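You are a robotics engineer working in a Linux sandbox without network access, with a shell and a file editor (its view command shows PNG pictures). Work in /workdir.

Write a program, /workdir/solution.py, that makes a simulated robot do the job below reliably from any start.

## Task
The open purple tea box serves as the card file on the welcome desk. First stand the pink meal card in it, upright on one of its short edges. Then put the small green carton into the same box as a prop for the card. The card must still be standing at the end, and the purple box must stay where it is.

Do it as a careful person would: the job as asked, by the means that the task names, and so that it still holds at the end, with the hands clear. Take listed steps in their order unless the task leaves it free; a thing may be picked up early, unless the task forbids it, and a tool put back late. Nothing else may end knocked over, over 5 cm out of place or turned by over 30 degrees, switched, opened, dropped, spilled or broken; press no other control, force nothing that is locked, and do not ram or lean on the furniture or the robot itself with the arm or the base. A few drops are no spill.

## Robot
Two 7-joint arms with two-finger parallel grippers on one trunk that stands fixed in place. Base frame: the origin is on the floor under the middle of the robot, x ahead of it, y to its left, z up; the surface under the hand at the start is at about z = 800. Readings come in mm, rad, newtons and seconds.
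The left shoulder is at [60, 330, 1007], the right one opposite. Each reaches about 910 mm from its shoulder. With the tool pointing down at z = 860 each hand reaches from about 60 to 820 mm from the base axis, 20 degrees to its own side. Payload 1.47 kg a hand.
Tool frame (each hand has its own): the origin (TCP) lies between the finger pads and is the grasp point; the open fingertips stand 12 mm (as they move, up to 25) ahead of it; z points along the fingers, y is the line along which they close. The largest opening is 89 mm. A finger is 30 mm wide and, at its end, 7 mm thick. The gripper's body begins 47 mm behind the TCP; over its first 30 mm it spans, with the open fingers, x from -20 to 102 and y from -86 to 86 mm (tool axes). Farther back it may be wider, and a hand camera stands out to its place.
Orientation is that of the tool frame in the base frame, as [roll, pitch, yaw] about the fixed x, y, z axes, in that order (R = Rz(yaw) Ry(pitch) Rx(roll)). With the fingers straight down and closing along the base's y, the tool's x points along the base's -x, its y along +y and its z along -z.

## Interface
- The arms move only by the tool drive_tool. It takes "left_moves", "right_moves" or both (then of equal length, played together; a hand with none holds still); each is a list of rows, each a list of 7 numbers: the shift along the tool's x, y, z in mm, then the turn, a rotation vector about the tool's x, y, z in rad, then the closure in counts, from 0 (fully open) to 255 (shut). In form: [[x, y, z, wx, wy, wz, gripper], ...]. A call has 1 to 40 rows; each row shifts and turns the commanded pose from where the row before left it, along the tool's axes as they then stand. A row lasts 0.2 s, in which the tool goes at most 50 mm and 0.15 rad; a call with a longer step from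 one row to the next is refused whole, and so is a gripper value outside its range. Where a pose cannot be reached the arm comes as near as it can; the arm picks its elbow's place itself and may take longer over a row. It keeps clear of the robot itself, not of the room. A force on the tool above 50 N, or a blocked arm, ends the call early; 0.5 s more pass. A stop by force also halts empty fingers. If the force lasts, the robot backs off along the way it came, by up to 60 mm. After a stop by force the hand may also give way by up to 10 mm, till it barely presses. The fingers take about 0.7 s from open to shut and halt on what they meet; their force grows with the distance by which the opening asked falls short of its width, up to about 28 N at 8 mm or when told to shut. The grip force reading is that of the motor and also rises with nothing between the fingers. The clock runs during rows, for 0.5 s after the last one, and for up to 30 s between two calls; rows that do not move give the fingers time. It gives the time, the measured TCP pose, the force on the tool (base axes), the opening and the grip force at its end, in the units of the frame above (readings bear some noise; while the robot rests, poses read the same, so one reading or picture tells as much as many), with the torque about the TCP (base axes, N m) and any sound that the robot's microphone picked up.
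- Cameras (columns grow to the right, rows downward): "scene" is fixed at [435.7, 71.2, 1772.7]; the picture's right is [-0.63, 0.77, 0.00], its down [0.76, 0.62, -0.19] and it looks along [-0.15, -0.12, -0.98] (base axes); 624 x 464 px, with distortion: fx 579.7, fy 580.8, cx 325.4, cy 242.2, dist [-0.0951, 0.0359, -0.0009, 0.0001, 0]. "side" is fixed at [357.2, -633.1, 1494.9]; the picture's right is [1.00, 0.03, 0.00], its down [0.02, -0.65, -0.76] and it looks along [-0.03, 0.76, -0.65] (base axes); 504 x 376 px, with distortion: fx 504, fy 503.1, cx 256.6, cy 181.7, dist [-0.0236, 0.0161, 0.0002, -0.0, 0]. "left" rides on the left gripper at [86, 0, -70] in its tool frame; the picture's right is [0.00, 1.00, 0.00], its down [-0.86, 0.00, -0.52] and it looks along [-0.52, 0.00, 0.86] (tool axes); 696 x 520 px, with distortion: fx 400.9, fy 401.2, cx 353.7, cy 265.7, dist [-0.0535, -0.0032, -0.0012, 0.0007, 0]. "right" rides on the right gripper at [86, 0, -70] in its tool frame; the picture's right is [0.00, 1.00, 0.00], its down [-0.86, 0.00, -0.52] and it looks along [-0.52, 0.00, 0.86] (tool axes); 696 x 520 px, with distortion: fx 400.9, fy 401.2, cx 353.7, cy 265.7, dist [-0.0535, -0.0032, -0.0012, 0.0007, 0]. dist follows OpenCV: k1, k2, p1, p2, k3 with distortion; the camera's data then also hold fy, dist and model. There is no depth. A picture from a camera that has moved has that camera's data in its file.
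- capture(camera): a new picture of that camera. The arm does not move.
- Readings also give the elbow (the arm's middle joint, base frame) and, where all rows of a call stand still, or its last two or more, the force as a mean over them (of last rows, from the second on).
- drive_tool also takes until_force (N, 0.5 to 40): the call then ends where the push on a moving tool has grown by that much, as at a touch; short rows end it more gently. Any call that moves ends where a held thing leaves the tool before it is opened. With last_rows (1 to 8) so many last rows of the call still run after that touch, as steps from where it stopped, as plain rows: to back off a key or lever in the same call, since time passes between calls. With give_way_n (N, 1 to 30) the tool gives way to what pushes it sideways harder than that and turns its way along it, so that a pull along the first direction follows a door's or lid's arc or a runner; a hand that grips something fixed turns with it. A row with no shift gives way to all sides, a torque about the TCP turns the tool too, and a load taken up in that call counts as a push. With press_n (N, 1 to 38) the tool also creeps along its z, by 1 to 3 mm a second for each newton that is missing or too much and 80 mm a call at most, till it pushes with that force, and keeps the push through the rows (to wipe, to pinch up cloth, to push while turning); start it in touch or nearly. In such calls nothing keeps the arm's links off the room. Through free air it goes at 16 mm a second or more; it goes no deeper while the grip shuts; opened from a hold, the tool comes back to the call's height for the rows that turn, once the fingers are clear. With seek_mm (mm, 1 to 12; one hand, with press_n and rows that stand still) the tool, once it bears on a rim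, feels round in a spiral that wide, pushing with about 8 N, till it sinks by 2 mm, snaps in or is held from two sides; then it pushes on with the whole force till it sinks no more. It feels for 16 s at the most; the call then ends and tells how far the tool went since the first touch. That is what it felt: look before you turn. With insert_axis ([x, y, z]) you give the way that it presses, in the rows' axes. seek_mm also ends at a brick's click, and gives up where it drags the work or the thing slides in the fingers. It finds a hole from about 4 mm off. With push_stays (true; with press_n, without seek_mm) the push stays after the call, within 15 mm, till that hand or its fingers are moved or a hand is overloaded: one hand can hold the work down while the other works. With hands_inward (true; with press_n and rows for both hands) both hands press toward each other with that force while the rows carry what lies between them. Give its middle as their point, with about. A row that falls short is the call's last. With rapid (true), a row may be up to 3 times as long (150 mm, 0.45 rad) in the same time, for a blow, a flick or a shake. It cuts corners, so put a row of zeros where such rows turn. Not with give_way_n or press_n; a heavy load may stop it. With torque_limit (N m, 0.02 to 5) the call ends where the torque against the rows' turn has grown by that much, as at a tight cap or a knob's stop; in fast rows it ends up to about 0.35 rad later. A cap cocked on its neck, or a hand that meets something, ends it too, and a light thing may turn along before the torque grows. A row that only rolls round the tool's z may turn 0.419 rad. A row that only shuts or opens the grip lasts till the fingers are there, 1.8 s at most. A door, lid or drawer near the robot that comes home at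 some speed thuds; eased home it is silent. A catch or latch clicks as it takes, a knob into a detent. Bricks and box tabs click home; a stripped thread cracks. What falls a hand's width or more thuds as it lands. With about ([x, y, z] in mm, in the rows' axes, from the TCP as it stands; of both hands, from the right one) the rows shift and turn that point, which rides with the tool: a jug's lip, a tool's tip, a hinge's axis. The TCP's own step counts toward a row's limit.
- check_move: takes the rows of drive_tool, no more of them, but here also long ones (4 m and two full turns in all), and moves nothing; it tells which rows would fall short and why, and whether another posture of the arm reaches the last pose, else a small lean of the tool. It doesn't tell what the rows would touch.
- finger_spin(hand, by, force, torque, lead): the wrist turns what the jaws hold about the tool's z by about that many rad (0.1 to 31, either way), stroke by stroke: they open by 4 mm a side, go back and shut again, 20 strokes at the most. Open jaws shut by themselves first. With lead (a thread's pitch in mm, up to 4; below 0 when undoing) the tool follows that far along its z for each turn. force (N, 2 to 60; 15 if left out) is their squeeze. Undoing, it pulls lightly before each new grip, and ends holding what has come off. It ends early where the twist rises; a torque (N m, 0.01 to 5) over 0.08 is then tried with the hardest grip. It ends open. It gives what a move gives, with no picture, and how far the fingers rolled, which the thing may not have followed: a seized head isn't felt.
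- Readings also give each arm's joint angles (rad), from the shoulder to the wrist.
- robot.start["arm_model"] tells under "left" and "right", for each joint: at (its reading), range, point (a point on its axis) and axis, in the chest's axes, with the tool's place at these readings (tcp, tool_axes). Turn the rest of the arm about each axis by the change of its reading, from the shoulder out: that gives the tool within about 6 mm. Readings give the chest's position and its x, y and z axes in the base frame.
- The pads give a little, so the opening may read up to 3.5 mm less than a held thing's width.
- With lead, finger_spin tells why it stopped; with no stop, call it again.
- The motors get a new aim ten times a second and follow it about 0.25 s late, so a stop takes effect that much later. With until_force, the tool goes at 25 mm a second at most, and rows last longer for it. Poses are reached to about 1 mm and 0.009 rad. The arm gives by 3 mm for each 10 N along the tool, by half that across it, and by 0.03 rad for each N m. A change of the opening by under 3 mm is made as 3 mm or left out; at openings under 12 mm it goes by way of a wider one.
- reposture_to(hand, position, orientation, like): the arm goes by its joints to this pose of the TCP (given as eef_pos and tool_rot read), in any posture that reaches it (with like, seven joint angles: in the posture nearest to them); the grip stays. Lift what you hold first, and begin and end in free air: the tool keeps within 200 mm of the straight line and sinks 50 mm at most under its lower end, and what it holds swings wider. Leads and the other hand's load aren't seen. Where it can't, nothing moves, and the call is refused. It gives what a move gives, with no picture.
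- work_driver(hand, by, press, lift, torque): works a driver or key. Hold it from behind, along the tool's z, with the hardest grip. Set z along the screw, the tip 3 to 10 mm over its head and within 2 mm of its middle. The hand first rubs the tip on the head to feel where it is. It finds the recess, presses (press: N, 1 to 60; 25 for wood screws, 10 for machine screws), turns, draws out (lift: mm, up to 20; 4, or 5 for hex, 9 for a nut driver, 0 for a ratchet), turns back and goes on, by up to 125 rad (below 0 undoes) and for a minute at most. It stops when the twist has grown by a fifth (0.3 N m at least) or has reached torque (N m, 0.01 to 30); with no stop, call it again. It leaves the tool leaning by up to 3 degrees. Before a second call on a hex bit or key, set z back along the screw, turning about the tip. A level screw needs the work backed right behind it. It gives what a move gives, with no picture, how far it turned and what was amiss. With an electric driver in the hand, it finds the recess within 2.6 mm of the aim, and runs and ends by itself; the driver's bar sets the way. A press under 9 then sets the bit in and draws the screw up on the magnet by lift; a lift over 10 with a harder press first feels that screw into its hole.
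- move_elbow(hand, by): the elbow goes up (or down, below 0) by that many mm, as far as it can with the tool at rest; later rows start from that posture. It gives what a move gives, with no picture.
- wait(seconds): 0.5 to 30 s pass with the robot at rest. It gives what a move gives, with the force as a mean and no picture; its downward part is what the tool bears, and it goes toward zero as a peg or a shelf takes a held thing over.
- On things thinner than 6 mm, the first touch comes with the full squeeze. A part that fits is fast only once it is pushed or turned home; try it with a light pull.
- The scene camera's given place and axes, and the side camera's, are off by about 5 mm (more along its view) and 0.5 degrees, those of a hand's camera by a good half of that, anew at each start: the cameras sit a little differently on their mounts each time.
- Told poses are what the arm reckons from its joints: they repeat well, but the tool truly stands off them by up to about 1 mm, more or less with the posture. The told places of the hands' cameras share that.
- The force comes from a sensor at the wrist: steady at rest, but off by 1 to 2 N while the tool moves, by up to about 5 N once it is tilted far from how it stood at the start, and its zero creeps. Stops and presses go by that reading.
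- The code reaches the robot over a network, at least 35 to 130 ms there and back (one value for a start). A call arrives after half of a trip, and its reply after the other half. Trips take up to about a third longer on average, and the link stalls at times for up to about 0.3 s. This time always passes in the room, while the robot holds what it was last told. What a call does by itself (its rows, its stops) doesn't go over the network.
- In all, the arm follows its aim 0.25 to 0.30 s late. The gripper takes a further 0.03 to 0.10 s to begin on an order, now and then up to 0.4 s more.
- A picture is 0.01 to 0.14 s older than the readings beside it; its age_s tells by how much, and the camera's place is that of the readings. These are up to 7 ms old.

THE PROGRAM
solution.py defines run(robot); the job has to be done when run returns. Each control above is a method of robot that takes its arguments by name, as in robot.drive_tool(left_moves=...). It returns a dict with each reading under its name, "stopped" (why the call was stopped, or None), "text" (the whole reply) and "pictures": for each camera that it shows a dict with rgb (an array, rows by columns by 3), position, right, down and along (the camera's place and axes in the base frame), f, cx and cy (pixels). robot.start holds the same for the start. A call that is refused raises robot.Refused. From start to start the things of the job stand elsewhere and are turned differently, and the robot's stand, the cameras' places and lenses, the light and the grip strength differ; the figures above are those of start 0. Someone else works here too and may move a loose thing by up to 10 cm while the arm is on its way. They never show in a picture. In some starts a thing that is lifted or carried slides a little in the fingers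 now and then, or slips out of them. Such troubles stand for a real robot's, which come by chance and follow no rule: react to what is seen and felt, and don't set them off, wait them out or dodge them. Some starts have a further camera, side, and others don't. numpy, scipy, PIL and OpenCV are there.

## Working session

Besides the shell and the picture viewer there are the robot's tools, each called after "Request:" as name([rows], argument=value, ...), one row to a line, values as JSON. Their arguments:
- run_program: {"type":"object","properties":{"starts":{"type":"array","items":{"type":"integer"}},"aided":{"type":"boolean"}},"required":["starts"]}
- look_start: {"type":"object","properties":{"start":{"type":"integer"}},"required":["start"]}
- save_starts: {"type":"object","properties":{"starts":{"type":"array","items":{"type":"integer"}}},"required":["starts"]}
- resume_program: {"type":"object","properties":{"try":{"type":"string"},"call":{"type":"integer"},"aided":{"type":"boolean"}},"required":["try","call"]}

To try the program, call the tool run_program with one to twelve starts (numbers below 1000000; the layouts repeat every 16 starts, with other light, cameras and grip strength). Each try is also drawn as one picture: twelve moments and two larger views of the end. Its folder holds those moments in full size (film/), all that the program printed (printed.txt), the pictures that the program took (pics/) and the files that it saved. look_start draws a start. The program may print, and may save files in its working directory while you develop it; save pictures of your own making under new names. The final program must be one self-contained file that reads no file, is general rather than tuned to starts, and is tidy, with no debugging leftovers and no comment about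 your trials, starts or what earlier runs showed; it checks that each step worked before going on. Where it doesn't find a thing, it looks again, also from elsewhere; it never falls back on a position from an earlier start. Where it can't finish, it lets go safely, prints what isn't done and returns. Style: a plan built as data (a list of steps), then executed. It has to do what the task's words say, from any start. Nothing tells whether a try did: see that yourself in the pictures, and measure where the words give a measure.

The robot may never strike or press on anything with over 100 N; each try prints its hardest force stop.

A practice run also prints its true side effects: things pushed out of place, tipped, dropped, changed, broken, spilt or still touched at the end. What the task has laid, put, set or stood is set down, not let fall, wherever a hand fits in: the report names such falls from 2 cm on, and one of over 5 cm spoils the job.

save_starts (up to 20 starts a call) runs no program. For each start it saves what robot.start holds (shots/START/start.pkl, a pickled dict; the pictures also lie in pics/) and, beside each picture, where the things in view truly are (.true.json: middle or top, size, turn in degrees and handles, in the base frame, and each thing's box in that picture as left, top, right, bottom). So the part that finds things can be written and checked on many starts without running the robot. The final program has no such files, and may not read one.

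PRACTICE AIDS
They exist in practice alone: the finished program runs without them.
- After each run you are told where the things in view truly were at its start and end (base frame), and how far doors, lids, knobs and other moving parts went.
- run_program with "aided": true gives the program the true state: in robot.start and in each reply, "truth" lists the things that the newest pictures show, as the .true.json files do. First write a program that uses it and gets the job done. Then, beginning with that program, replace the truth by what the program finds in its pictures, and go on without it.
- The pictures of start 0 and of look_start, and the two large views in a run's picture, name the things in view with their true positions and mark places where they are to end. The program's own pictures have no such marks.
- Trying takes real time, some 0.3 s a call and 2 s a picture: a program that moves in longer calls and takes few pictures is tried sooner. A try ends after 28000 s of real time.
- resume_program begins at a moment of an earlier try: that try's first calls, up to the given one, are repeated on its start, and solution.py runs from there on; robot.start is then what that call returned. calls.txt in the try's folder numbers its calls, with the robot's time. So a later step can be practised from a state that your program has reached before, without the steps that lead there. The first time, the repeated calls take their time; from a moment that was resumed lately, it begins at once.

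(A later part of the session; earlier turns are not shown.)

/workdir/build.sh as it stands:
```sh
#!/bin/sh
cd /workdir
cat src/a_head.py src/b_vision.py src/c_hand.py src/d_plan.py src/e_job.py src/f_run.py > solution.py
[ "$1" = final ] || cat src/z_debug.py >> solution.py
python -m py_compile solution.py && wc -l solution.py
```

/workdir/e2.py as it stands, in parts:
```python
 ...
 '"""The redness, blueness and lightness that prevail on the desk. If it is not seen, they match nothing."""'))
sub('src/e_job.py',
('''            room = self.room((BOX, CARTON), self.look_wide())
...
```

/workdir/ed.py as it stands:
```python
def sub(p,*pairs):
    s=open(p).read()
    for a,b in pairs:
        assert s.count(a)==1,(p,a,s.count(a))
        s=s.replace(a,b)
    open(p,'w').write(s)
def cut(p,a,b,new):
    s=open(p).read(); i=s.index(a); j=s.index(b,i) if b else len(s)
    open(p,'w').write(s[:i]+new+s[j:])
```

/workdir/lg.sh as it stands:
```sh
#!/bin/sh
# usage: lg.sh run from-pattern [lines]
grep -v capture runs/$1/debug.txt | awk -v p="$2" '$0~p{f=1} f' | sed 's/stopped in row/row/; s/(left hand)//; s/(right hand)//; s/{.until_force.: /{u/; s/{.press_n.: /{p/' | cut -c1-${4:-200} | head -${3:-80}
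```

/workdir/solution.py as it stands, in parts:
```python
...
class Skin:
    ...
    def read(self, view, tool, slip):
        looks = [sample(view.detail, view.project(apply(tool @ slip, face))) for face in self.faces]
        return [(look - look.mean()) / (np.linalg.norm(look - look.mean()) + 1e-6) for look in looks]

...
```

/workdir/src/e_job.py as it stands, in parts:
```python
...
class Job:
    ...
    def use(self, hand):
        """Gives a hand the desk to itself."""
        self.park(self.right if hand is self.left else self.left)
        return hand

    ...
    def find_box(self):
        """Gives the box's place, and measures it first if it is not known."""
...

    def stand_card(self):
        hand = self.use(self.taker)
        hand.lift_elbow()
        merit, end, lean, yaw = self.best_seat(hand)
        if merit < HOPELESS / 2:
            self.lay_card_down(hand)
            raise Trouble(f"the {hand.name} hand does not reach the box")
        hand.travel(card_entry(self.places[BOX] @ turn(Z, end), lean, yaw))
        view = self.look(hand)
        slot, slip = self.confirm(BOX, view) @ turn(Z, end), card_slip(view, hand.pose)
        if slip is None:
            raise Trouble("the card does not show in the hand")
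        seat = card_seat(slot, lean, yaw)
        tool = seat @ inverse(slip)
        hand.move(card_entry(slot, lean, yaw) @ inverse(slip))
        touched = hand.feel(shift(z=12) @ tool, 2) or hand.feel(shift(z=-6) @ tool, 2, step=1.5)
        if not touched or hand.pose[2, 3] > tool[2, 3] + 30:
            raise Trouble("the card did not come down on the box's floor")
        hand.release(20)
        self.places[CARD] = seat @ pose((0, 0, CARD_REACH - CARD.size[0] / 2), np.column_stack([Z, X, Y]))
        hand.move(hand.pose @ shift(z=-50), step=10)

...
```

Request:
run_program(starts=[87,89,98,99,100,101,102,103,104,105,106,107])

```text
start 87: the program ran to its end; ended at 375 s after 279 calls; force stops 0; side effects: none; picture: runs/056_start87/film.png
truly, at the start (base frame, mm): meal card middle [293.0, 99.0, 801.0], turned -86.0 degrees; tea box top [525.0, 68.0, 803.0], turned 127.0 degrees; stock cube box middle [437.0, -53.0, 836.0], turned -21.0 degrees; tea box middle [525.0, 68.0, 839.0], turned 127.0 degrees; rubber stamp middle [530.0, 211.0, 839.0], turned -90.0 degrees; coin middle [370.0, 300.0, 805.0], turned 90.0 degrees; coin middle [370.0, 350.0, 805.0], turned 90.0 degrees; coin dish middle [370.0, 350.0, 804.0], turned -90.0 degrees; coin middle [370.0, 400.0, 805.0], turned 90.0 degrees; sanitiser pump middle [714.0, -10.0, 964.0], slid to -0.0 (shut 0.0, open 13.0); ticket tray middle [350.0, -349.0, 810.0], turned -90.0 degrees; guest counter reset button middle [690.0, -186.0, 863.0], slid to -0.0 (shut 0.0, open 4.0); guest counter count button middle [690.0, -228.0, 863.0], slid to -0.0 (shut 0.0, open 4.0); sanitiser bottle middle [730.0, -10.0, 869.0], turned -90.0 degrees
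truly, at the end (base frame, mm): meal card middle [515.0, 40.0, 866.0], turned -143.0 degrees; tea box top [525.0, 68.0, 803.0], turned 127.0 degrees; stock cube box middle [512.0, 79.0, 839.0], turned -54.0 degrees; tea box middle [525.0, 68.0, 839.0], turned 127.0 degrees; coin middle [370.0, 400.0, 805.0], turned 90.0 degrees; ticket tray middle [350.0, -349.0, 810.0], turned -90.0 degrees; coin middle [370.0, 350.0, 805.0], turned 90.0 degrees; coin dish middle [370.0, 350.0, 804.0], turned -90.0 degrees; coin middle [370.0, 300.0, 805.0], turned 90.0 degrees; meal ticket printer print button middle [628.0, -455.0, 888.0], slid to -0.0 (shut 0.0, open 4.0)
truly, parts that move: sanitiser pump slides from 0 (shut) to 13 (open) mm: -0 at the start, -0 to -0 on the way, -0 at the end; guest counter reset button slides from 0 (shut) to 4 (open) mm: -0 at the start, -0 to -0 on the way, -0 at the end; guest counter count button slides from 0 (shut) to 4 (open) mm: -0 at the start, -0 to -0 on the way, -0 at the end; meal ticket printer print button slides from 0 (shut) to 4 (open) mm: -0 at the start, -0 to -0 on the way, -0 at the end; top welcome desk drawer slides from 0 (shut) to 468 (open) mm: 0 at the start, 0 to 0 on the way, 0 at the end
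put the carton in the box: the carton met something on its way into the box
The card stands in the box, and the carton props it.

start 89: the program ran to its end; ended at 290 s after 212 calls; force stops 0; side effects: none; picture: runs/056_start89/film.png
truly, at the start (base frame, mm): meal card middle [294.0, 116.0, 801.0], turned 101.0 degrees; tea box top [576.0, -28.0, 803.0], turned 112.0 degrees; stock cube box middle [387.0, -142.0, 836.0], turned -173.0 degrees; tea box middle [576.0, -28.0, 839.0], turned 112.0 degrees; rubber stamp middle [530.0, 160.0, 839.0], turned -90.0 degrees; ticket tray middle [350.0, -400.0, 810.0], turned -90.0 degrees; meal ticket printer print button middle [628.0, -355.0, 888.0], slid to -0.0 (shut 0.0, open 4.0); sanitiser pump middle [714.0, 90.0, 964.0], slid to -0.0 (shut 0.0, open 13.0); guest counter count button middle [690.0, -128.0, 863.0], slid to -0.0 (shut 0.0, open 4.0); guest counter reset button middle [690.0, -86.0, 863.0], slid to -0.0 (shut 0.0, open 4.0)
truly, at the end (base frame, mm): meal card middle [607.0, -36.0, 866.0], turned 22.0 degrees; tea box top [576.0, -28.0, 803.0], turned 112.0 degrees; stock cube box middle [574.0, -15.0, 839.0], turned -68.0 degrees; tea box middle [576.0, -28.0, 839.0], turned 112.0 degrees; coin middle [370.0, 450.0, 805.0], turned 90.0 degrees; ticket tray middle [350.0, -400.0, 810.0], turned -90.0 degrees; coin middle [370.0, 500.0, 805.0], turned 90.0 degrees; coin dish middle [370.0, 450.0, 804.0], turned -90.0 degrees; coin middle [370.0, 400.0, 805.0], turned 90.0 degrees; meal ticket printer print button middle [628.0, -355.0, 888.0], slid to -0.0 (shut 0.0, open 4.0)
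truly, parts that move: meal ticket printer print button slides from 0 (shut) to 4 (open) mm: -0 at the start, -0 to -0 on the way, -0 at the end; sanitiser pump slides from 0 (shut) to 13 (open) mm: -0 at the start, -0 to -0 on the way, -0 at the end; guest counter count button slides from 0 (shut) to 4 (open) mm: -0 at the start, -0 to -0 on the way, -0 at the end; guest counter reset button slides from 0 (shut) to 4 (open) mm: -0 at the start, -0 to -0 on the way, -0 at the end; top welcome desk drawer slides from 0 (shut) to 468 (open) mm: 0 at the start, 0 to 0 on the way, 0 at the end; meal ticket printer lid turns from 0 (shut) to 100 (open) degrees: -0 at the start, -0 to -0 on the way, -0 at the end; middle welcome desk drawer slides from 0 (shut) to 468 (open) mm: 0 at the start, 0 to 0 on the way, 0 at the end
The card stands in the box, and the carton props it.

start 98: the program ran to its end; ended at 264 s after 207 calls; force stops 0; side effects: none; picture: runs/056_start98/film.png
truly, at the start (base frame, mm): meal card middle [404.0, 126.0, 801.0], turned -83.0 degrees; tea box top [527.0, 102.0, 803.0], turned -72.0 degrees; stock cube box middle [458.0, -122.0, 836.0], turned 18.0 degrees; tea box middle [527.0, 102.0, 839.0], turned -72.0 degrees; ticket tray middle [350.0, -249.0, 810.0], turned -90.0 degrees; rubber stamp middle [530.0, 311.0, 839.0], turned -90.0 degrees; sanitiser pump middle [714.0, 90.0, 964.0], slid to -0.0 (shut 0.0, open 13.0); coin middle [370.0, 400.0, 805.0], turned 90.0 degrees; meal ticket printer print button middle [628.0, -355.0, 888.0], slid to -0.0 (shut 0.0, open 4.0); guest counter count button middle [690.0, -128.0, 863.0], slid to -0.0 (shut 0.0, open 4.0); guest counter reset button middle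 [690.0, -86.0, 863.0], slid to -0.0 (shut 0.0, open 4.0); coin middle [370.0, 450.0, 805.0], turned 90.0 degrees; coin dish middle [370.0, 450.0, 804.0], turned -90.0 degrees
truly, at the end (base frame, mm): meal card middle [545.0, 127.0, 866.0], turned 18.0 degrees; stock cube box middle [533.0, 90.0, 839.0], turned 107.0 degrees; tea box middle [527.0, 102.0, 839.0], turned -72.0 degrees; coin middle [370.0, 450.0, 805.0], turned 90.0 degrees; coin middle [370.0, 500.0, 805.0], turned 90.0 degrees; coin dish middle [370.0, 450.0, 804.0], turned -90.0 degrees; coin middle [370.0, 400.0, 805.0], turned 90.0 degrees; ticket tray middle [350.0, -249.0, 810.0], turned -90.0 degrees; rubber stamp middle [530.0, 311.0, 839.0], turned -90.0 degrees; meal ticket printer print button middle [628.0, -355.0, 888.0], slid to -0.0 (shut 0.0, open 4.0)
truly, parts that move: sanitiser pump slides from 0 (shut) to 13 (open) mm: -0 at the start, -0 to -0 on the way, -0 at the end; meal ticket printer print button slides from 0 (shut) to 4 (open) mm: -0 at the start, -0 to -0 on the way, -0 at the end; guest counter count button slides from 0 (shut) to 4 (open) mm: -0 at the start, -0 to -0 on the way, -0 at the end; guest counter reset button slides from 0 (shut) to 4 (open) mm: -0 at the start, -0 to -0 on the way, -0 at the end; top welcome desk drawer slides from 0 (shut) to 468 (open) mm: 0 at the start, 0 to 0 on the way, 0 at the end; meal ticket printer lid turns from 0 (shut) to 100 (open) degrees: -0 at the start, -0 to -0 on the way, -0 at the end
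The card stands in the box, and the carton props it.

start 99: the program ran to its end; ended at 254 s after 209 calls; force stops 1, the hardest at 50 N; side effects: none; picture: runs/056_start99/film.png
truly, at the start (base frame, mm): meal card middle [376.0, 58.0, 801.0], turned 25.0 degrees; tea box top [562.0, 28.0, 803.0], turned -94.0 degrees; stock cube box middle [494.0, -159.0, 836.0], turned 36.0 degrees; tea box middle [562.0, 28.0, 839.0], turned -94.0 degrees; ticket tray middle [400.0, -309.0, 810.0], turned -90.0 degrees; rubber stamp middle [580.0, 251.0, 839.0], turned -90.0 degrees
truly, at the end (base frame, mm): meal card middle [538.0, 48.0, 866.0], turned -4.0 degrees; stock cube box middle [558.0, 13.0, 839.0], turned 87.0 degrees; tea box middle [562.0, 28.0, 839.0], turned -94.0 degrees; coin middle [420.0, 450.0, 805.0], turned 90.0 degrees; coin middle [420.0, 500.0, 805.0], turned 90.0 degrees; coin dish middle [420.0, 500.0, 804.0], turned -90.0 degrees; coin middle [420.0, 550.0, 805.0], turned 90.0 degrees; ticket tray middle [400.0, -309.0, 810.0], turned -90.0 degrees
truly, parts that move: sanitiser pump slides from 0 (shut) to 13 (open) mm: -0 at the start, -0 to -0 on the way, -0 at the end; guest counter reset button slides from 0 (shut) to 4 (open) mm: -0 at the start, -0 to -0 on the way, -0 at the end; guest counter count button slides from 0 (shut) to 4 (open) mm: -0 at the start, -0 to -0 on the way, -0 at the end; top welcome desk drawer slides from 0 (shut) to 468 (open) mm: 0 at the start, 0 to 0 on the way, 0 at the end; meal ticket printer print button slides from 0 (shut) to 4 (open) mm: -0 at the start, -0 to -0 on the way, -0 at the end; meal ticket printer lid turns from 0 (shut) to 100 (open) degrees: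 -0 at the start, -0 to -0 on the way, -0 at the end
The card stands in the box, and the carton props it.

start 100: the program ran to its end; ended at 270 s after 211 calls; force stops 0; side effects: none; picture: runs/056_start100/film.png
truly, at the start (base frame, mm): meal card middle [392.0, 149.0, 801.0], turned 118.0 degrees; tea box top [540.0, 130.0, 803.0], turned 112.0 degrees; stock cube box middle [521.0, -123.0, 836.0], turned -23.0 degrees; tea box middle [540.0, 130.0, 839.0], turned 112.0 degrees; ticket tray middle [400.0, -277.0, 810.0], turned -90.0 degrees; rubber stamp middle [580.0, 283.0, 839.0], turned -90.0 degrees; coin middle [420.0, 400.0, 805.0], turned 90.0 degrees; coin middle [420.0, 450.0, 805.0], turned 90.0 degrees; coin dish middle [420.0, 450.0, 804.0], turned -90.0 degrees; guest counter reset button middle [740.0, -86.0, 863.0], slid to -0.0 (shut 0.0, open 4.0); guest counter count button middle [740.0, -128.0, 863.0], slid to -0.0 (shut 0.0, open 4.0)
truly, at the end (base frame, mm): meal card middle [508.0, 140.0, 866.0], turned -158.0 degrees; stock cube box middle [541.0, 117.0, 839.0], turned 112.0 degrees; tea box middle [539.0, 130.0, 839.0], turned 112.0 degrees; coin middle [420.0, 450.0, 805.0], turned 90.0 degrees; coin middle [420.0, 500.0, 805.0], turned 90.0 degrees; coin dish middle [420.0, 450.0, 804.0], turned -90.0 degrees; coin middle [420.0, 400.0, 805.0], turned 90.0 degrees; ticket tray middle [400.0, -277.0, 810.0], turned -90.0 degrees; rubber stamp middle [580.0, 283.0, 839.0], turned -90.0 degrees
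truly, parts that move: guest counter reset button slides from 0 (shut) to 4 (open) mm: -0 at the start, -0 to -0 on the way, -0 at the end; guest counter count button slides from 0 (shut) to 4 (open) mm: -0 at the start, -0 to -0 on the way, -0 at the end; sanitiser pump slides from 0 (shut) to 13 (open) mm: -0 at the start, -0 to -0 on the way, -0 at the end; top welcome desk drawer slides from 0 (shut) to 468 (open) mm: 0 at the start, 0 to 0 on the way, 0 at the end; meal ticket printer lid turns from 0 (shut) to 100 (open) degrees: -0 at the start, -0 to -0 on the way, -0 at the end; meal ticket printer print button slides from 0 (shut) to 4 (open) mm: -0 at the start, -0 to -0 on the way, -0 at the end
The card stands in the box, and the carton props it.

start 101: the program ran to its end; ended at 241 s after 205 calls; force stops 0; side effects: none; picture: runs/056_start101/film.png
truly, at the start (base frame, mm): meal card middle [380.0, 171.0, 801.0], turned 7.0 degrees; tea box top [574.0, 107.0, 803.0], turned 70.0 degrees; stock cube box middle [439.0, -19.0, 836.0], turned -80.0 degrees; tea box middle [574.0, 107.0, 839.0], turned 70.0 degrees; coin middle [370.0, 400.0, 805.0], turned 90.0 degrees; rubber stamp middle [530.0, 360.0, 839.0], turned -90.0 degrees; coin middle [370.0, 450.0, 805.0], turned 90.0 degrees; coin dish middle [370.0, 450.0, 804.0], turned -90.0 degrees; ticket tray middle [350.0, -200.0, 810.0], turned -90.0 degrees; coin middle [370.0, 500.0, 805.0], turned 90.0 degrees; sanitiser pump middle [714.0, 90.0, 964.0], slid to -0.0 (shut 0.0, open 13.0); guest counter reset button middle [690.0, -86.0, 863.0], slid to -0.0 (shut 0.0, open 4.0); guest counter count button middle [690.0, -128.0, 863.0], slid to -0.0 (shut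 0.0, open 4.0)
truly, at the end (base frame, mm): meal card middle [556.0, 132.0, 866.0], turned -20.0 degrees; stock cube box middle [565.0, 95.0, 839.0], turned -110.0 degrees; tea box middle [574.0, 107.0, 839.0], turned 70.0 degrees; coin middle [370.0, 450.0, 805.0], turned 90.0 degrees; coin middle [370.0, 500.0, 805.0], turned 90.0 degrees; coin dish middle [370.0, 450.0, 804.0], turned -90.0 degrees; coin middle [370.0, 400.0, 805.0], turned 90.0 degrees; rubber stamp middle [530.0, 360.0, 839.0], turned -90.0 degrees; ticket tray middle [350.0, -200.0, 810.0], turned -90.0 degrees; meal ticket printer print button middle [628.0, -355.0, 888.0], slid to -0.0 (shut 0.0, open 4.0)
truly, parts that move: sanitiser pump slides from 0 (shut) to 13 (open) mm: -0 at the start, -0 to -0 on the way, -0 at the end; guest counter reset button slides from 0 (shut) to 4 (open) mm: -0 at the start, -0 to -0 on the way, -0 at the end; guest counter count button slides from 0 (shut) to 4 (open) mm: -0 at the start, -0 to -0 on the way, -0 at the end; meal ticket printer print button slides from 0 (shut) to 4 (open) mm: -0 at the start, -0 to -0 on the way, -0 at the end; top welcome desk drawer slides from 0 (shut) to 468 (open) mm: 0 at the start, 0 to 0 on the way, 0 at the end; meal ticket printer lid turns from 0 (shut) to 100 (open) degrees: -0 at the start, -0 to -0 on the way, -0 at the end
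The card stands in the box, and the carton props it.

start 102: the program ran to its end; ended at 264 s after 223 calls; force stops 1, the hardest at 50 N; side effects: none; picture: runs/056_start102/film.png
truly, at the start (base frame, mm): meal card middle [392.0, 227.0, 801.0], turned 174.0 degrees; stock cube box middle [446.0, -45.0, 836.0], turned -83.0 degrees; tea box middle [526.0, 120.0, 839.0], turned -98.0 degrees; coin middle [420.0, 450.0, 805.0], turned 90.0 degrees; rubber stamp middle [580.0, 241.0, 839.0], turned -90.0 degrees; coin middle [420.0, 500.0, 805.0], turned 90.0 degrees; coin dish middle [420.0, 500.0, 804.0], turned -90.0 degrees; coin middle [420.0, 550.0, 805.0], turned 90.0 degrees; ticket tray middle [400.0, -319.0, 810.0], turned -90.0 degrees; guest counter reset button middle [740.0, -36.0, 863.0], slid to -0.0 (shut 0.0, open 4.0); guest counter count button middle [740.0, -78.0, 863.0], slid to -0.0 (shut 0.0, open 4.0); sanitiser pump middle [764.0, 140.0, 964.0], slid to -0.0 (shut 0.0, open 13.0); meal ticket printer print button middle [678.0, -305.0, 888.0], slid to -0.0 (shut 0.0, open 4.0)
truly, at the end (base frame, mm): meal card middle [499.0, 104.0, 866.0], turned 172.0 degrees; stock cube box middle [526.0, 135.0, 839.0], turned -97.0 degrees; tea box middle [526.0, 120.0, 839.0], turned -98.0 degrees; coin middle [420.0, 450.0, 805.0], turned 90.0 degrees; coin middle [420.0, 500.0, 805.0], turned 90.0 degrees; coin dish middle [420.0, 500.0, 804.0], turned -90.0 degrees; coin middle [420.0, 550.0, 805.0], turned 90.0 degrees; ticket tray middle [400.0, -319.0, 810.0], turned -90.0 degrees
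truly, parts that move: guest counter reset button slides from 0 (shut) to 4 (open) mm: -0 at the start, -0 to -0 on the way, -0 at the end; guest counter count button slides from 0 (shut) to 4 (open) mm: -0 at the start, -0 to -0 on the way, -0 at the end; sanitiser pump slides from 0 (shut) to 13 (open) mm: -0 at the start, -0 to -0 on the way, -0 at the end; meal ticket printer print button slides from 0 (shut) to 4 (open) mm: -0 at the start, -0 to -0 on the way, -0 at the end; top welcome desk drawer slides from 0 (shut) to 468 (open) mm: 0 at the start, 0 to 0 on the way, 0 at the end; meal ticket printer lid turns from 0 (shut) to 100 (open) degrees: -0 at the start, -0 to -0 on the way, -0 at the end; middle welcome desk drawer slides from 0 (shut) to 468 (open) mm: 0 at the start, 0 to 0 on the way, 0 at the end
The card stands in the box, and the carton props it.

start 103: the program ran to its end; ended at 258 s after 207 calls; force stops 0; side effects: none; picture: runs/056_start103/film.png
truly, at the start (base frame, mm): meal card middle [293.0, 99.0, 801.0], turned -86.0 degrees; tea box top [525.0, 68.0, 803.0], turned 127.0 degrees; stock cube box middle [437.0, -53.0, 836.0], turned -21.0 degrees; tea box middle [525.0, 68.0, 839.0], turned 127.0 degrees; coin middle [370.0, 300.0, 805.0], turned 90.0 degrees; rubber stamp middle [530.0, 211.0, 839.0], turned -90.0 degrees; sanitiser pump middle [714.0, -10.0, 964.0], slid to -0.0 (shut 0.0, open 13.0); coin middle [370.0, 350.0, 805.0], turned 90.0 degrees; coin dish middle [370.0, 350.0, 804.0], turned -90.0 degrees; coin middle [370.0, 400.0, 805.0], turned 90.0 degrees; guest counter reset button middle [690.0, -186.0, 863.0], slid to -0.0 (shut 0.0, open 4.0); ticket tray middle [350.0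, -349.0, 810.0], turned -90.0 degrees; guest counter count button middle [690.0, -228.0, 863.0], slid to -0.0 (shut 0.0, open 4.0)
truly, at the end (base frame, mm): meal card middle [515.0, 40.0, 866.0], turned -143.0 degrees; stock cube box middle [513.0, 79.0, 839.0], turned 126.0 degrees; tea box middle [525.0, 68.0, 839.0], turned 127.0 degrees; coin middle [370.0, 400.0, 805.0], turned 90.0 degrees; ticket tray middle [350.0, -349.0, 810.0], turned -90.0 degrees; coin middle [370.0, 350.0, 805.0], turned 90.0 degrees; coin dish middle [370.0, 350.0, 804.0], turned -90.0 degrees; coin middle [370.0, 300.0, 805.0], turned 90.0 degrees; meal ticket printer print button middle [628.0, -455.0, 888.0], slid to -0.0 (shut 0.0, open 4.0)
truly, parts that move: sanitiser pump slides from 0 (shut) to 13 (open) mm: -0 at the start, -0 to -0 on the way, -0 at the end; guest counter reset button slides from 0 (shut) to 4 (open) mm: -0 at the start, -0 to -0 on the way, -0 at the end; guest counter count button slides from 0 (shut) to 4 (open) mm: -0 at the start, -0 to -0 on the way, -0 at the end; meal ticket printer print button slides from 0 (shut) to 4 (open) mm: -0 at the start, -0 to -0 on the way, -0 at the end; top welcome desk drawer slides from 0 (shut) to 468 (open) mm: 0 at the start, 0 to 0 on the way, 0 at the end
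The card stands in the box, and the carton props it.

start 104: the program ran to its end; ended at 269 s after 212 calls; force stops 0; side effects: none; picture: runs/056_start104/film.png
truly, at the start (base frame, mm): meal card middle [287.0, 40.0, 801.0], turned 98.0 degrees; tea box top [429.0, 12.0, 803.0], turned -22.0 degrees; stock cube box middle [319.0, -116.0, 836.0], turned 33.0 degrees; tea box middle [429.0, 12.0, 839.0], turned -22.0 degrees; ticket tray middle [350.0, -283.0, 810.0], turned -90.0 degrees; rubber stamp middle [530.0, 277.0, 839.0], turned -90.0 degrees; sanitiser pump middle [714.0, 90.0, 964.0], slid to -0.0 (shut 0.0, open 13.0); coin middle [370.0, 400.0, 805.0], turned 90.0 degrees; guest counter count button middle [690.0, -128.0, 863.0], slid to -0.0 (shut 0.0, open 4.0); coin middle [370.0, 450.0, 805.0], turned 90.0 degrees; coin dish middle [370.0, 450.0, 804.0], turned -90.0 degrees; guest counter reset button middle [690.0, -86.0, 863.0], slid to -0.0 (shut 0.0, open 4.0); sanitiser bottle middle [730.0, 90.0, 869.0], turned -90.0 degrees
truly, at the end (base frame, mm): meal card middle [421.0, 42.0, 866.0], turned -112.0 degrees; tea box top [429.0, 12.0, 803.0], turned -22.0 degrees; stock cube box middle [444.0, 7.0, 839.0], turned -23.0 degrees; tea box middle [429.0, 12.0, 839.0], turned -22.0 degrees; coin middle [370.0, 450.0, 805.0], turned 90.0 degrees; coin middle [370.0, 500.0, 805.0], turned 90.0 degrees; coin dish middle [370.0, 450.0, 804.0], turned -90.0 degrees; coin middle [370.0, 400.0, 805.0], turned 90.0 degrees; ticket tray middle [350.0, -283.0, 810.0], turned -90.0 degrees; meal ticket printer print button middle [628.0, -355.0, 888.0], slid to -0.0 (shut 0.0, open 4.0); rubber stamp middle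 [530.0, 277.0, 839.0], turned -90.0 degrees
truly, parts that move: sanitiser pump slides from 0 (shut) to 13 (open) mm: -0 at the start, -0 to -0 on the way, -0 at the end; guest counter count button slides from 0 (shut) to 4 (open) mm: -0 at the start, -0 to -0 on the way, -0 at the end; guest counter reset button slides from 0 (shut) to 4 (open) mm: -0 at the start, -0 to -0 on the way, -0 at the end; top welcome desk drawer slides from 0 (shut) to 468 (open) mm: 0 at the start, 0 to 0 on the way, 0 at the end; meal ticket printer print button slides from 0 (shut) to 4 (open) mm: -0 at the start, -0 to -0 on the way, -0 at the end; meal ticket printer lid turns from 0 (shut) to 100 (open) degrees: -0 at the start, -0 to -0 on the way, -0 at the end
The card stands in the box, and the carton props it.

start 105: the program ran to its end; ended at 331 s after 244 calls; force stops 0; side effects: none; picture: runs/056_start105/film.png
truly, at the start (base frame, mm): meal card middle [294.0, 116.0, 801.0], turned 101.0 degrees; tea box top [576.0, -28.0, 803.0], turned 112.0 degrees; stock cube box middle [387.0, -142.0, 836.0], turned -173.0 degrees; tea box middle [576.0, -28.0, 839.0], turned 112.0 degrees; rubber stamp middle [530.0, 160.0, 839.0], turned -90.0 degrees; sanitiser pump middle [714.0, 90.0, 964.0], slid to -0.0 (shut 0.0, open 13.0); ticket tray middle [350.0, -400.0, 810.0], turned -90.0 degrees; meal ticket printer print button middle [628.0, -355.0, 888.0], slid to -0.0 (shut 0.0, open 4.0)
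truly, at the end (base frame, mm): meal card middle [560.0, -54.0, 866.0], turned -158.0 degrees; tea box top [576.0, -28.0, 803.0], turned 112.0 degrees; stock cube box middle [567.0, -15.0, 839.0], turned -68.0 degrees; tea box middle [576.0, -28.0, 839.0], turned 112.0 degrees; coin middle [370.0, 450.0, 805.0], turned 90.0 degrees; coin middle [370.0, 500.0, 805.0], turned 90.0 degrees; coin dish middle [370.0, 450.0, 804.0], turned -90.0 degrees; ticket tray middle [350.0, -400.0, 810.0], turned -90.0 degrees; coin middle [370.0, 400.0, 805.0], turned 90.0 degrees; meal ticket printer print button middle [628.0, -355.0, 888.0], slid to -0.0 (shut 0.0, open 4.0)
truly, parts that move: sanitiser pump slides from 0 (shut) to 13 (open) mm: -0 at the start, -0 to -0 on the way, -0 at the end; meal ticket printer print button slides from 0 (shut) to 4 (open) mm: -0 at the start, -0 to -0 on the way, -0 at the end; top welcome desk drawer slides from 0 (shut) to 468 (open) mm: 0 at the start, 0 to 0 on the way, 0 at the end; guest counter count button slides from 0 (shut) to 4 (open) mm: -0 at the start, -0 to -0 on the way, -0 at the end; guest counter reset button slides from 0 (shut) to 4 (open) mm: -0 at the start, -0 to -0 on the way, -0 at the end; meal ticket printer lid turns from 0 (shut) to 100 (open) degrees: -0 at the start, -0 to -0 on the way, -0 at the end; middle welcome desk drawer slides from 0 (shut) to 468 (open) mm: 0 at the start, 0 to 0 on the way, 0 at the end
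pick up the carton: the carton has slipped out of the right hand
The card stands in the box, and the carton props it.

start 106: the program ran to its end; ended at 273 s after 225 calls; force stops 0; side effects: none; picture: runs/056_start106/film.png
truly, at the start (base frame, mm): meal card middle [353.0, -3.0, 801.0], turned -134.0 degrees; tea box top [533.0, -140.0, 803.0], turned -82.0 degrees; stock cube box middle [441.0, -191.0, 836.0], turned -75.0 degrees; tea box middle [533.0, -140.0, 839.0], turned -82.0 degrees; ticket tray middle [400.0, -463.0, 810.0], turned -90.0 degrees; sanitiser pump middle [764.0, 40.0, 964.0], slid to -0.0 (shut 0.0, open 13.0); rubber stamp middle [580.0, 97.0, 839.0], turned -90.0 degrees; meal ticket printer print button middle [678.0, -405.0, 888.0], slid to -0.0 (shut 0.0, open 4.0)
truly, at the end (base frame, mm): meal card middle [560.0, -154.0, 866.0], turned 8.0 degrees; stock cube box middle [534.0, -124.0, 839.0], turned -82.0 degrees; tea box middle [533.0, -140.0, 839.0], turned -82.0 degrees; ticket tray middle [400.0, -463.0, 810.0], turned -90.0 degrees; coin middle [420.0, 450.0, 805.0], turned 90.0 degrees; coin middle [420.0, 400.0, 805.0], turned 90.0 degrees; coin dish middle [420.0, 400.0, 804.0], turned -90.0 degrees; coin middle [420.0, 350.0, 805.0], turned 90.0 degrees; meal ticket printer print button middle [678.0, -405.0, 888.0], slid to -0.0 (shut 0.0, open 4.0)
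truly, parts that move: sanitiser pump slides from 0 (shut) to 13 (open) mm: -0 at the start, -0 to -0 on the way, -0 at the end; meal ticket printer print button slides from 0 (shut) to 4 (open) mm: -0 at the start, -0 to -0 on the way, -0 at the end; guest counter reset button slides from 0 (shut) to 4 (open) mm: -0 at the start, -0 to -0 on the way, -0 at the end; guest counter count button slides from 0 (shut) to 4 (open) mm: -0 at the start, -0 to -0 on the way, -0 at the end; top welcome desk drawer slides from 0 (shut) to 468 (open) mm: 0 at the start, 0 to 0 on the way, 0 at the end; meal ticket printer lid turns from 0 (shut) to 100 (open) degrees: -0 at the start, -0 to -0 on the way, -0 at the end; right welcome desk door turns from 0 (shut) to 108 (open) degrees: 0 at the start, 0 to 0 on the way, 0 at the end
The card stands in the box, and the carton props it.

start 107: the program ran to its end; ended at 226 s after 182 calls; force stops 0; side effects: none; picture: runs/056_start107/film.png
truly, at the start (base frame, mm): meal card middle [370.0, 223.0, 801.0], turned -152.0 degrees; tea box top [606.0, 31.0, 803.0], turned -104.0 degrees; stock cube box middle [493.0, -21.0, 836.0], turned 71.0 degrees; tea box middle [606.0, 31.0, 839.0], turned -104.0 degrees; ticket tray middle [400.0, -265.0, 810.0], turned -90.0 degrees; coin middle [420.0, 400.0, 805.0], turned 90.0 degrees; rubber stamp middle [580.0, 295.0, 839.0], turned -90.0 degrees; meal ticket printer print button middle [678.0, -355.0, 888.0], slid to -0.0 (shut 0.0, open 4.0); guest counter count button middle [740.0, -128.0, 863.0], slid to -0.0 (shut 0.0, open 4.0)
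truly, at the end (base frame, mm): meal card middle [586.0, 57.0, 866.0], turned 165.0 degrees; stock cube box middle [601.0, 20.0, 839.0], turned 76.0 degrees; tea box middle [605.0, 31.0, 839.0], turned -105.0 degrees; coin middle [420.0, 450.0, 805.0], turned 90.0 degrees; coin middle [420.0, 500.0, 805.0], turned 90.0 degrees; coin dish middle [420.0, 450.0, 804.0], turned -90.0 degrees; coin middle [420.0, 400.0, 805.0], turned 90.0 degrees; ticket tray middle [400.0, -265.0, 810.0], turned -90.0 degrees; rubber stamp middle [580.0, 295.0, 839.0], turned -90.0 degrees
truly, parts that move: meal ticket printer print button slides from 0 (shut) to 4 (open) mm: -0 at the start, -0 to -0 on the way, -0 at the end; guest counter count button slides from 0 (shut) to 4 (open) mm: -0 at the start, -0 to -0 on the way, -0 at the end; top welcome desk drawer slides from 0 (shut) to 468 (open) mm: 0 at the start, 0 to 0 on the way, 0 at the end; sanitiser pump slides from 0 (shut) to 13 (open) mm: -0 at the start, -0 to -0 on the way, -0 at the end; guest counter reset button slides from 0 (shut) to 4 (open) mm: -0 at the start, -0 to -0 on the way, -0 at the end; meal ticket printer lid turns from 0 (shut) to 100 (open) degrees: -0 at the start, -0 to -0 on the way, -0 at the end
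The card stands in the box, and the carton props it.
```

```bash
cd /workdir && cp -r src src_v5; python sm.py 056 | cut -c1-330; ./lg.sh 056_start87 "STEP put the carton" 14 200
```

```text
056_start100 (392,148,-62) [l 105mm 96d c1.7] (367,55,30) [l 70mm 0d c1.5] (314,96,32) cslip -0.8 
   insp 21,19,6 take_carton right 0 slip 0.7,0.0 slip 0.4,-0.0 
   insp 21,19,6 in
056_start101 (380,172,6) [l 55mm 27d c1.4] (333,187,34) [l 71mm 0d c1.5] (266,175,34) cslip 0.8 
   insp 18,19,6 take_carton left 1  slip 0.3,-0.1 slip 0.0,-0.0 
   insp 17,18,7 in
056_start102 (391,227,-6) [l 45mm 40d c1.3] (377,190,36) <110 stopped in row 6 (left hand): the force on the tool passed its limit at 50 N (the readings> [l 65mm 0d c1.4] (377,189,35) [l 66mm 0d c1.4] (314,198,36) cslip 0.5 
   insp 19,-18,-7 take_carton left 0  slip 0.1,-0.0 slip 0.2,-0.1 
   insp 19,-19,-6 in
056_start103 (292,98,-86) [l 62mm -60d c1.4] (319,152,32) [l 56mm 0d c1.4] (265,150,32) cslip -2.2 
   insp -17,16,8 take_carton right 0 slip 0.2,-0.0 slip 0.2,0.1 
   insp -17,17,8 in
056_start104 (288,39,-83) [r 118mm -64d c3.6] (318,152,29) [l 53mm 0d c1.4] (266,146,29) cslip -4.0 
   insp -19,16,7 take_carton right 0 slip 0.3,-0.1 slip 0.2,-0.1 
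   insp -19,14,8 in
056_start105 (294,116,-79) [l 109mm 113d c1.7] (336,218,42) [l 75mm 0d c1.5] (263,199,42) cslip 0.5 
   insp -17,19,5 <188 stopped in row 6 (right hand): the held thing left the tool> 
   TROUBLE the carton has slipped out of the right hand 
   insp -17,19,6 take_carton right 0 slip 0.7,-0.1 slip -0.0,-0.1 
   insp -18,18,6 in
056_start106 (352,-4,47) [r 114mm 0d c1.8] (382,-111,46) [r 101mm -80d c2.5] (372,-17,-34) [r 102mm 0d c1.7] (316,-90,-36) cslip -1.2 
   insp 17,21,5 take_carton right 0 slip 0.1,-0.1 slip -0.1,-0.1 
   insp 18,18,6 in
056_start107 (370,223,28) [l 61mm 0d c1.4] (316,198,28) cslip -4.0 
   insp -21,-16,-8 take_carton left 1  slip 0.3,-0.1 slip -0.1,-0.1 
   insp -21,-16,-8 in
056_start87 (293,99,-86) [l 61mm -60d c1.4] (316,154,41) [l 53mm 0d c1.4] (267,148,41) [l 4mm 0d c1.0] (264,149,41) cslip 0.0 
   insp -17,16,7 take_carton right 0 slip 1.8,3.2 slip 1.6,3.0 
   TROUBLE the carton met something on its way into the box 
   insp -17,17,7 take_carton right 0 slip 0.9,3.0 slip 1.0,3.0 
   insp -17,16,8 in
056_start89 (294,117,-79) [l 108mm 113d c1.7] (340,215,39) [l 78mm 0d c1.5] (266,200,38) cslip 0.5 
   insp -20,-18,-6 take_carton right 0 slip 0.1,-0.1 slip 0.0,-0.1 
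   insp -19,-17,-7 in
056_start98 (403,125,-84) [r 78mm -63d c2.5] (336,112,33) [l 74mm 0d c1.5] (264,99,32) cslip -1.0 
   insp -18,17,8 take_carton left 1  slip -0.1,-0.1 slip 0.1,-0.2 
   insp -18,16,8 in
056_start99 (376,58,26) <93 stopped in row 2 (left hand): the force on the tool passed its limit at 50 N (the readings> [l 22mm 9d c1.1] (377,77,35) [l 68mm 0d c1.5] (314,98,35) cslip 0.8 
   insp -19,-18,-7 take_carton left 1  slip -0.2,0.0 slip -0.7,0.0 
   insp -19,-18,-7 in
STEP put the carton in the box call 202 real 430
    204 r 20  t 266.8 [496.0, 100.5, 1032.6] w 23.8 F [-0.6, 0.0, -0.7] el 1225 [0.3, 0.6, 0.8, 1.1, -0.4, 1.5, -1.2] 
      fit box [525.6  68.1 839. ] [  0.    0.  126.8] [[141.0, 51.0, 0.0]] True
  confirm box [525.6  68.1 839. ] [  0.    0.  126.8]  (0.0s)
  slip [-2.5  0.   1.8] [0.  3.2 0. ]  (0.6s)
    207 r 5 {u10} t 270.6 [495.4, 101.7, 980.5] w 23.8 F [-0.3, -0.1, -0.6] el 1225 [0.3, 0.6, 0.7, 1.3, -0.4, 1.4, -1.2] 
      fit box [525.5  68.  839. ] [  0.    0.  126.8] [[156.0, 51.0, 0.0]] True
  confirm box [525.5  68.  839. ] [  0.    0.  126.8]  (0.0s)
  slip [-2.1  0.   1.6] [0. 3. 0.]  (0.7s)
    210 r 1 {u10} t 272.6 [495.4, 102.0, 972.3] w 23.8 F [-0.2, -0.1, -0.7] el 1225 [0.3, 0.6, 0.7, 1.3, -0.5, 1.4, -1.2] 
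    211 r 19 {u2} t 274.1 [495.7, 102.4, 963.9] w 23.8 F [-0.4, -0.2, -0.8] el 1224 [0.3, 0.6, 0.7, 1.3, -0.5, 1.3, -1.2] row 5 : TOUCH
TROUBLE the carton met something on its way into the box
    213 r 3  t 275.7 [495.6, 101.8, 1032.8] w 23.8 F [0.1, -0.5, -1.1] el 1225 [0.4, 0.6, 0.7, 1.1, -0.4, 1.5, -1.2] 
  free_spot [303.  -59.8 885.4] [180.   0. 180.] (0.1s)
```

View /workdir/runs/056_start105/film.png

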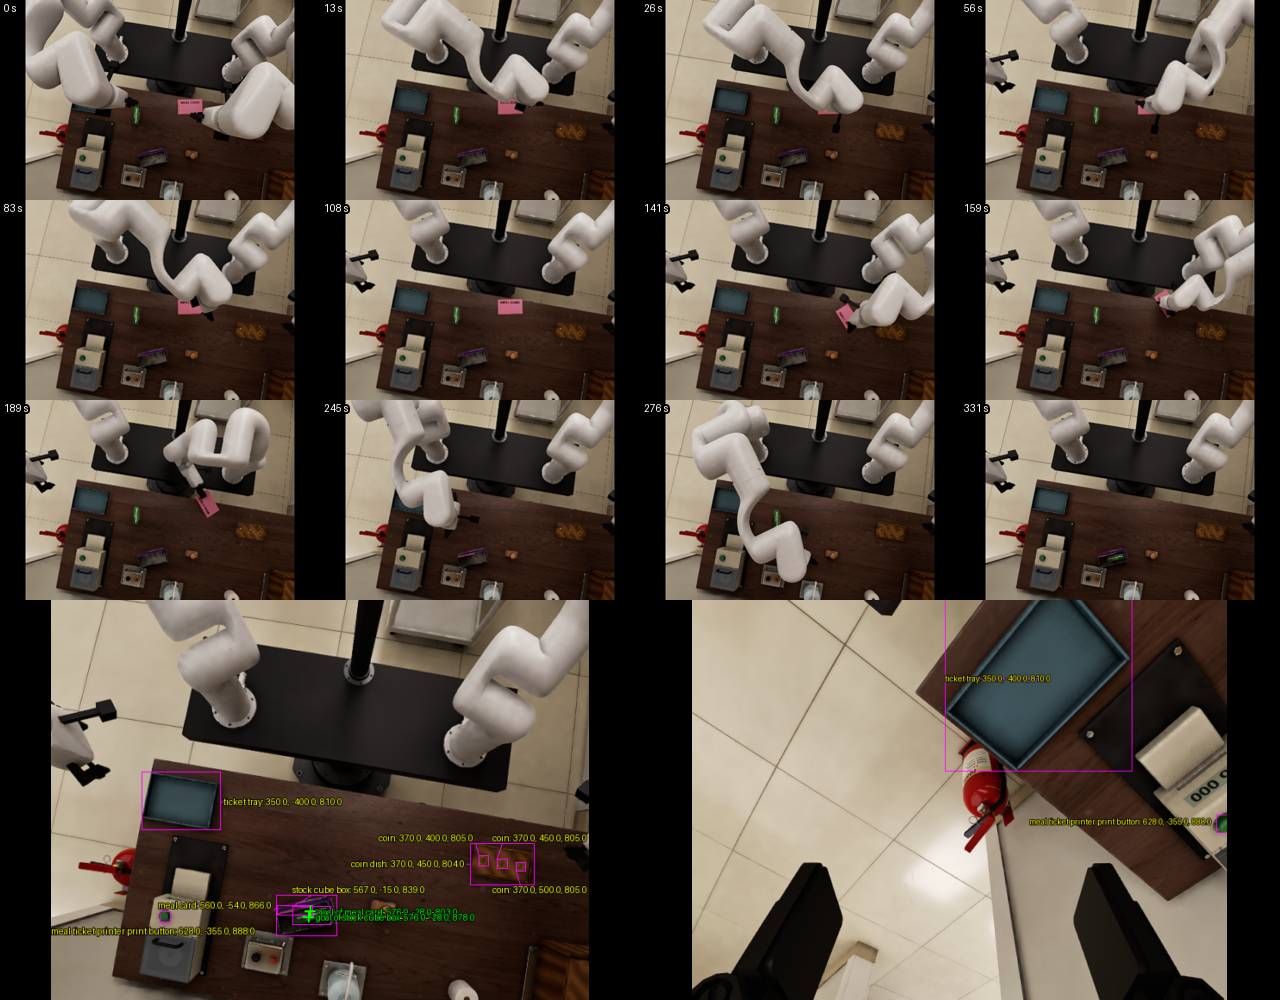

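```bash
cd /workdir && python - <<'E'
from ed import sub
sub('src/e_job.py',('''    def stand_card(self):
        hand = self.use(self.taker)
''','''    def stand_card(self):
        self.find_box()
        hand = self.use(self.taker)
'''))
E
cat t37.py; cat start0/pics/000_left.json | tr -d ' \n' | cut -c1-700
```

```text
from t15 import *
import os
src=open('src/b_vision.py').read(); a=src.index('def card_slip'); exec(src[a:src.index('class Skin')].replace('return swivel(angle) if scores[angle] > 6 else None','return round(float(scores[angle]),1)'))
out=[]
for run in sorted(os.listdir('runs')):
    if run[:3] not in('042','043','045','046'): continue
    R=Run.__new__(Run); R.P=pc.pics(run); R.C=caps(run); R.E={}; last=None
    for l in open(f'runs/{run}/debug.txt'):
        m=re.match(r"\s+(\d+) capture",l)
        if m: last=int(m[1])
        if l.strip().startswith('card_slip'):
            v=R.view(last); tool=v.camera@inverse(pose((86,0,-70),np.column_stack([(0,1,0),(-.857,0,-.515),(-.515,0,.857)]))); out.append((card_slip(v,tool),run[9:]))
print(sorted(out)[:8],np.median([o[0] for o in out]))
{"position":[271.4,158.6,1230.6],"right":[-0.0012,1.0,0.0001],"down":[0.8565,0.0009,0.5162],"along":[0.5162,0.0007,-0.8565],"f":400.9,"cx":353.7,"cy":265.7,"fy":401.2,"dist":[-0.0535,-0.0032,-0.0012,0.0007,0],"model":"radial","age_s":0.087}
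```

```bash
cd /workdir && sed -i "s/('042','043','045','046')/('055','056')/; s/R=Run.__new__(Run); R.P=pc.pics(run); R.C=caps(run); R.E={}/R=Run(run)/; s/tool=v.camera@inverse/tool=v.camera@inverse(R.E[R.C[last]])@inverse/" t37.py && python t37.py; ./build.sh final; awk 'length>120{print FILENAME": "FNR}' solution.py; python -m pyflakes solution.py 2>&1 | head; grep -n "open(\|debug\|truth\|start [0-9]\|TODO" solution.py
```

```text
[(10.5, '94'), (16.3, '91'), (19.5, '104'), (20.0, '90'), (21.6, '92'), (21.7, '106'), (22.0, '107'), (22.3, '88')] 30.6
1632 solution.py
python3.13: No module named pyflakes
```

```bash
cd /workdir && python - <<'E'
import ast,re,collections
s=open('solution.py').read(); t=ast.parse(s)
words=collections.Counter([n.id for n in ast.walk(t) if isinstance(n,ast.Name) and isinstance(n.ctx,ast.Load)]+[n.attr for n in ast.walk(t) if isinstance(n,ast.Attribute) and isinstance(n.ctx,ast.Load)])
defs={n.name for n in ast.walk(t) if isinstance(n,(ast.FunctionDef,ast.ClassDef))}|{n.id for n in ast.walk(t) if isinstance(n,ast.Name) and isinstance(n.ctx,ast.Store)}|{n.attr for n in ast.walk(t) if isinstance(n,ast.Attribute) and isinstance(n.ctx,ast.Store)}|{a.asname or a.name for n in ast.walk(t) if isinstance(n,(ast.Import,ast.ImportFrom)) for a in n.names}
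print(sorted(d for d in defs if not words[d]))
E
md5sum solution.py; tail -5 solution.py
```

```text
['_', '__init__']
da15dc7a03a0a7cc0f3b80082436278c  solution.py
            print("Not done:", "; ".join(names[index:]))
            return
        any(attempt("get clear", Job.recover, job) for _ in range(2))
        index = names.index(step.back_to or step.name)
    print("The card stands in the box, and the carton props it.")
```

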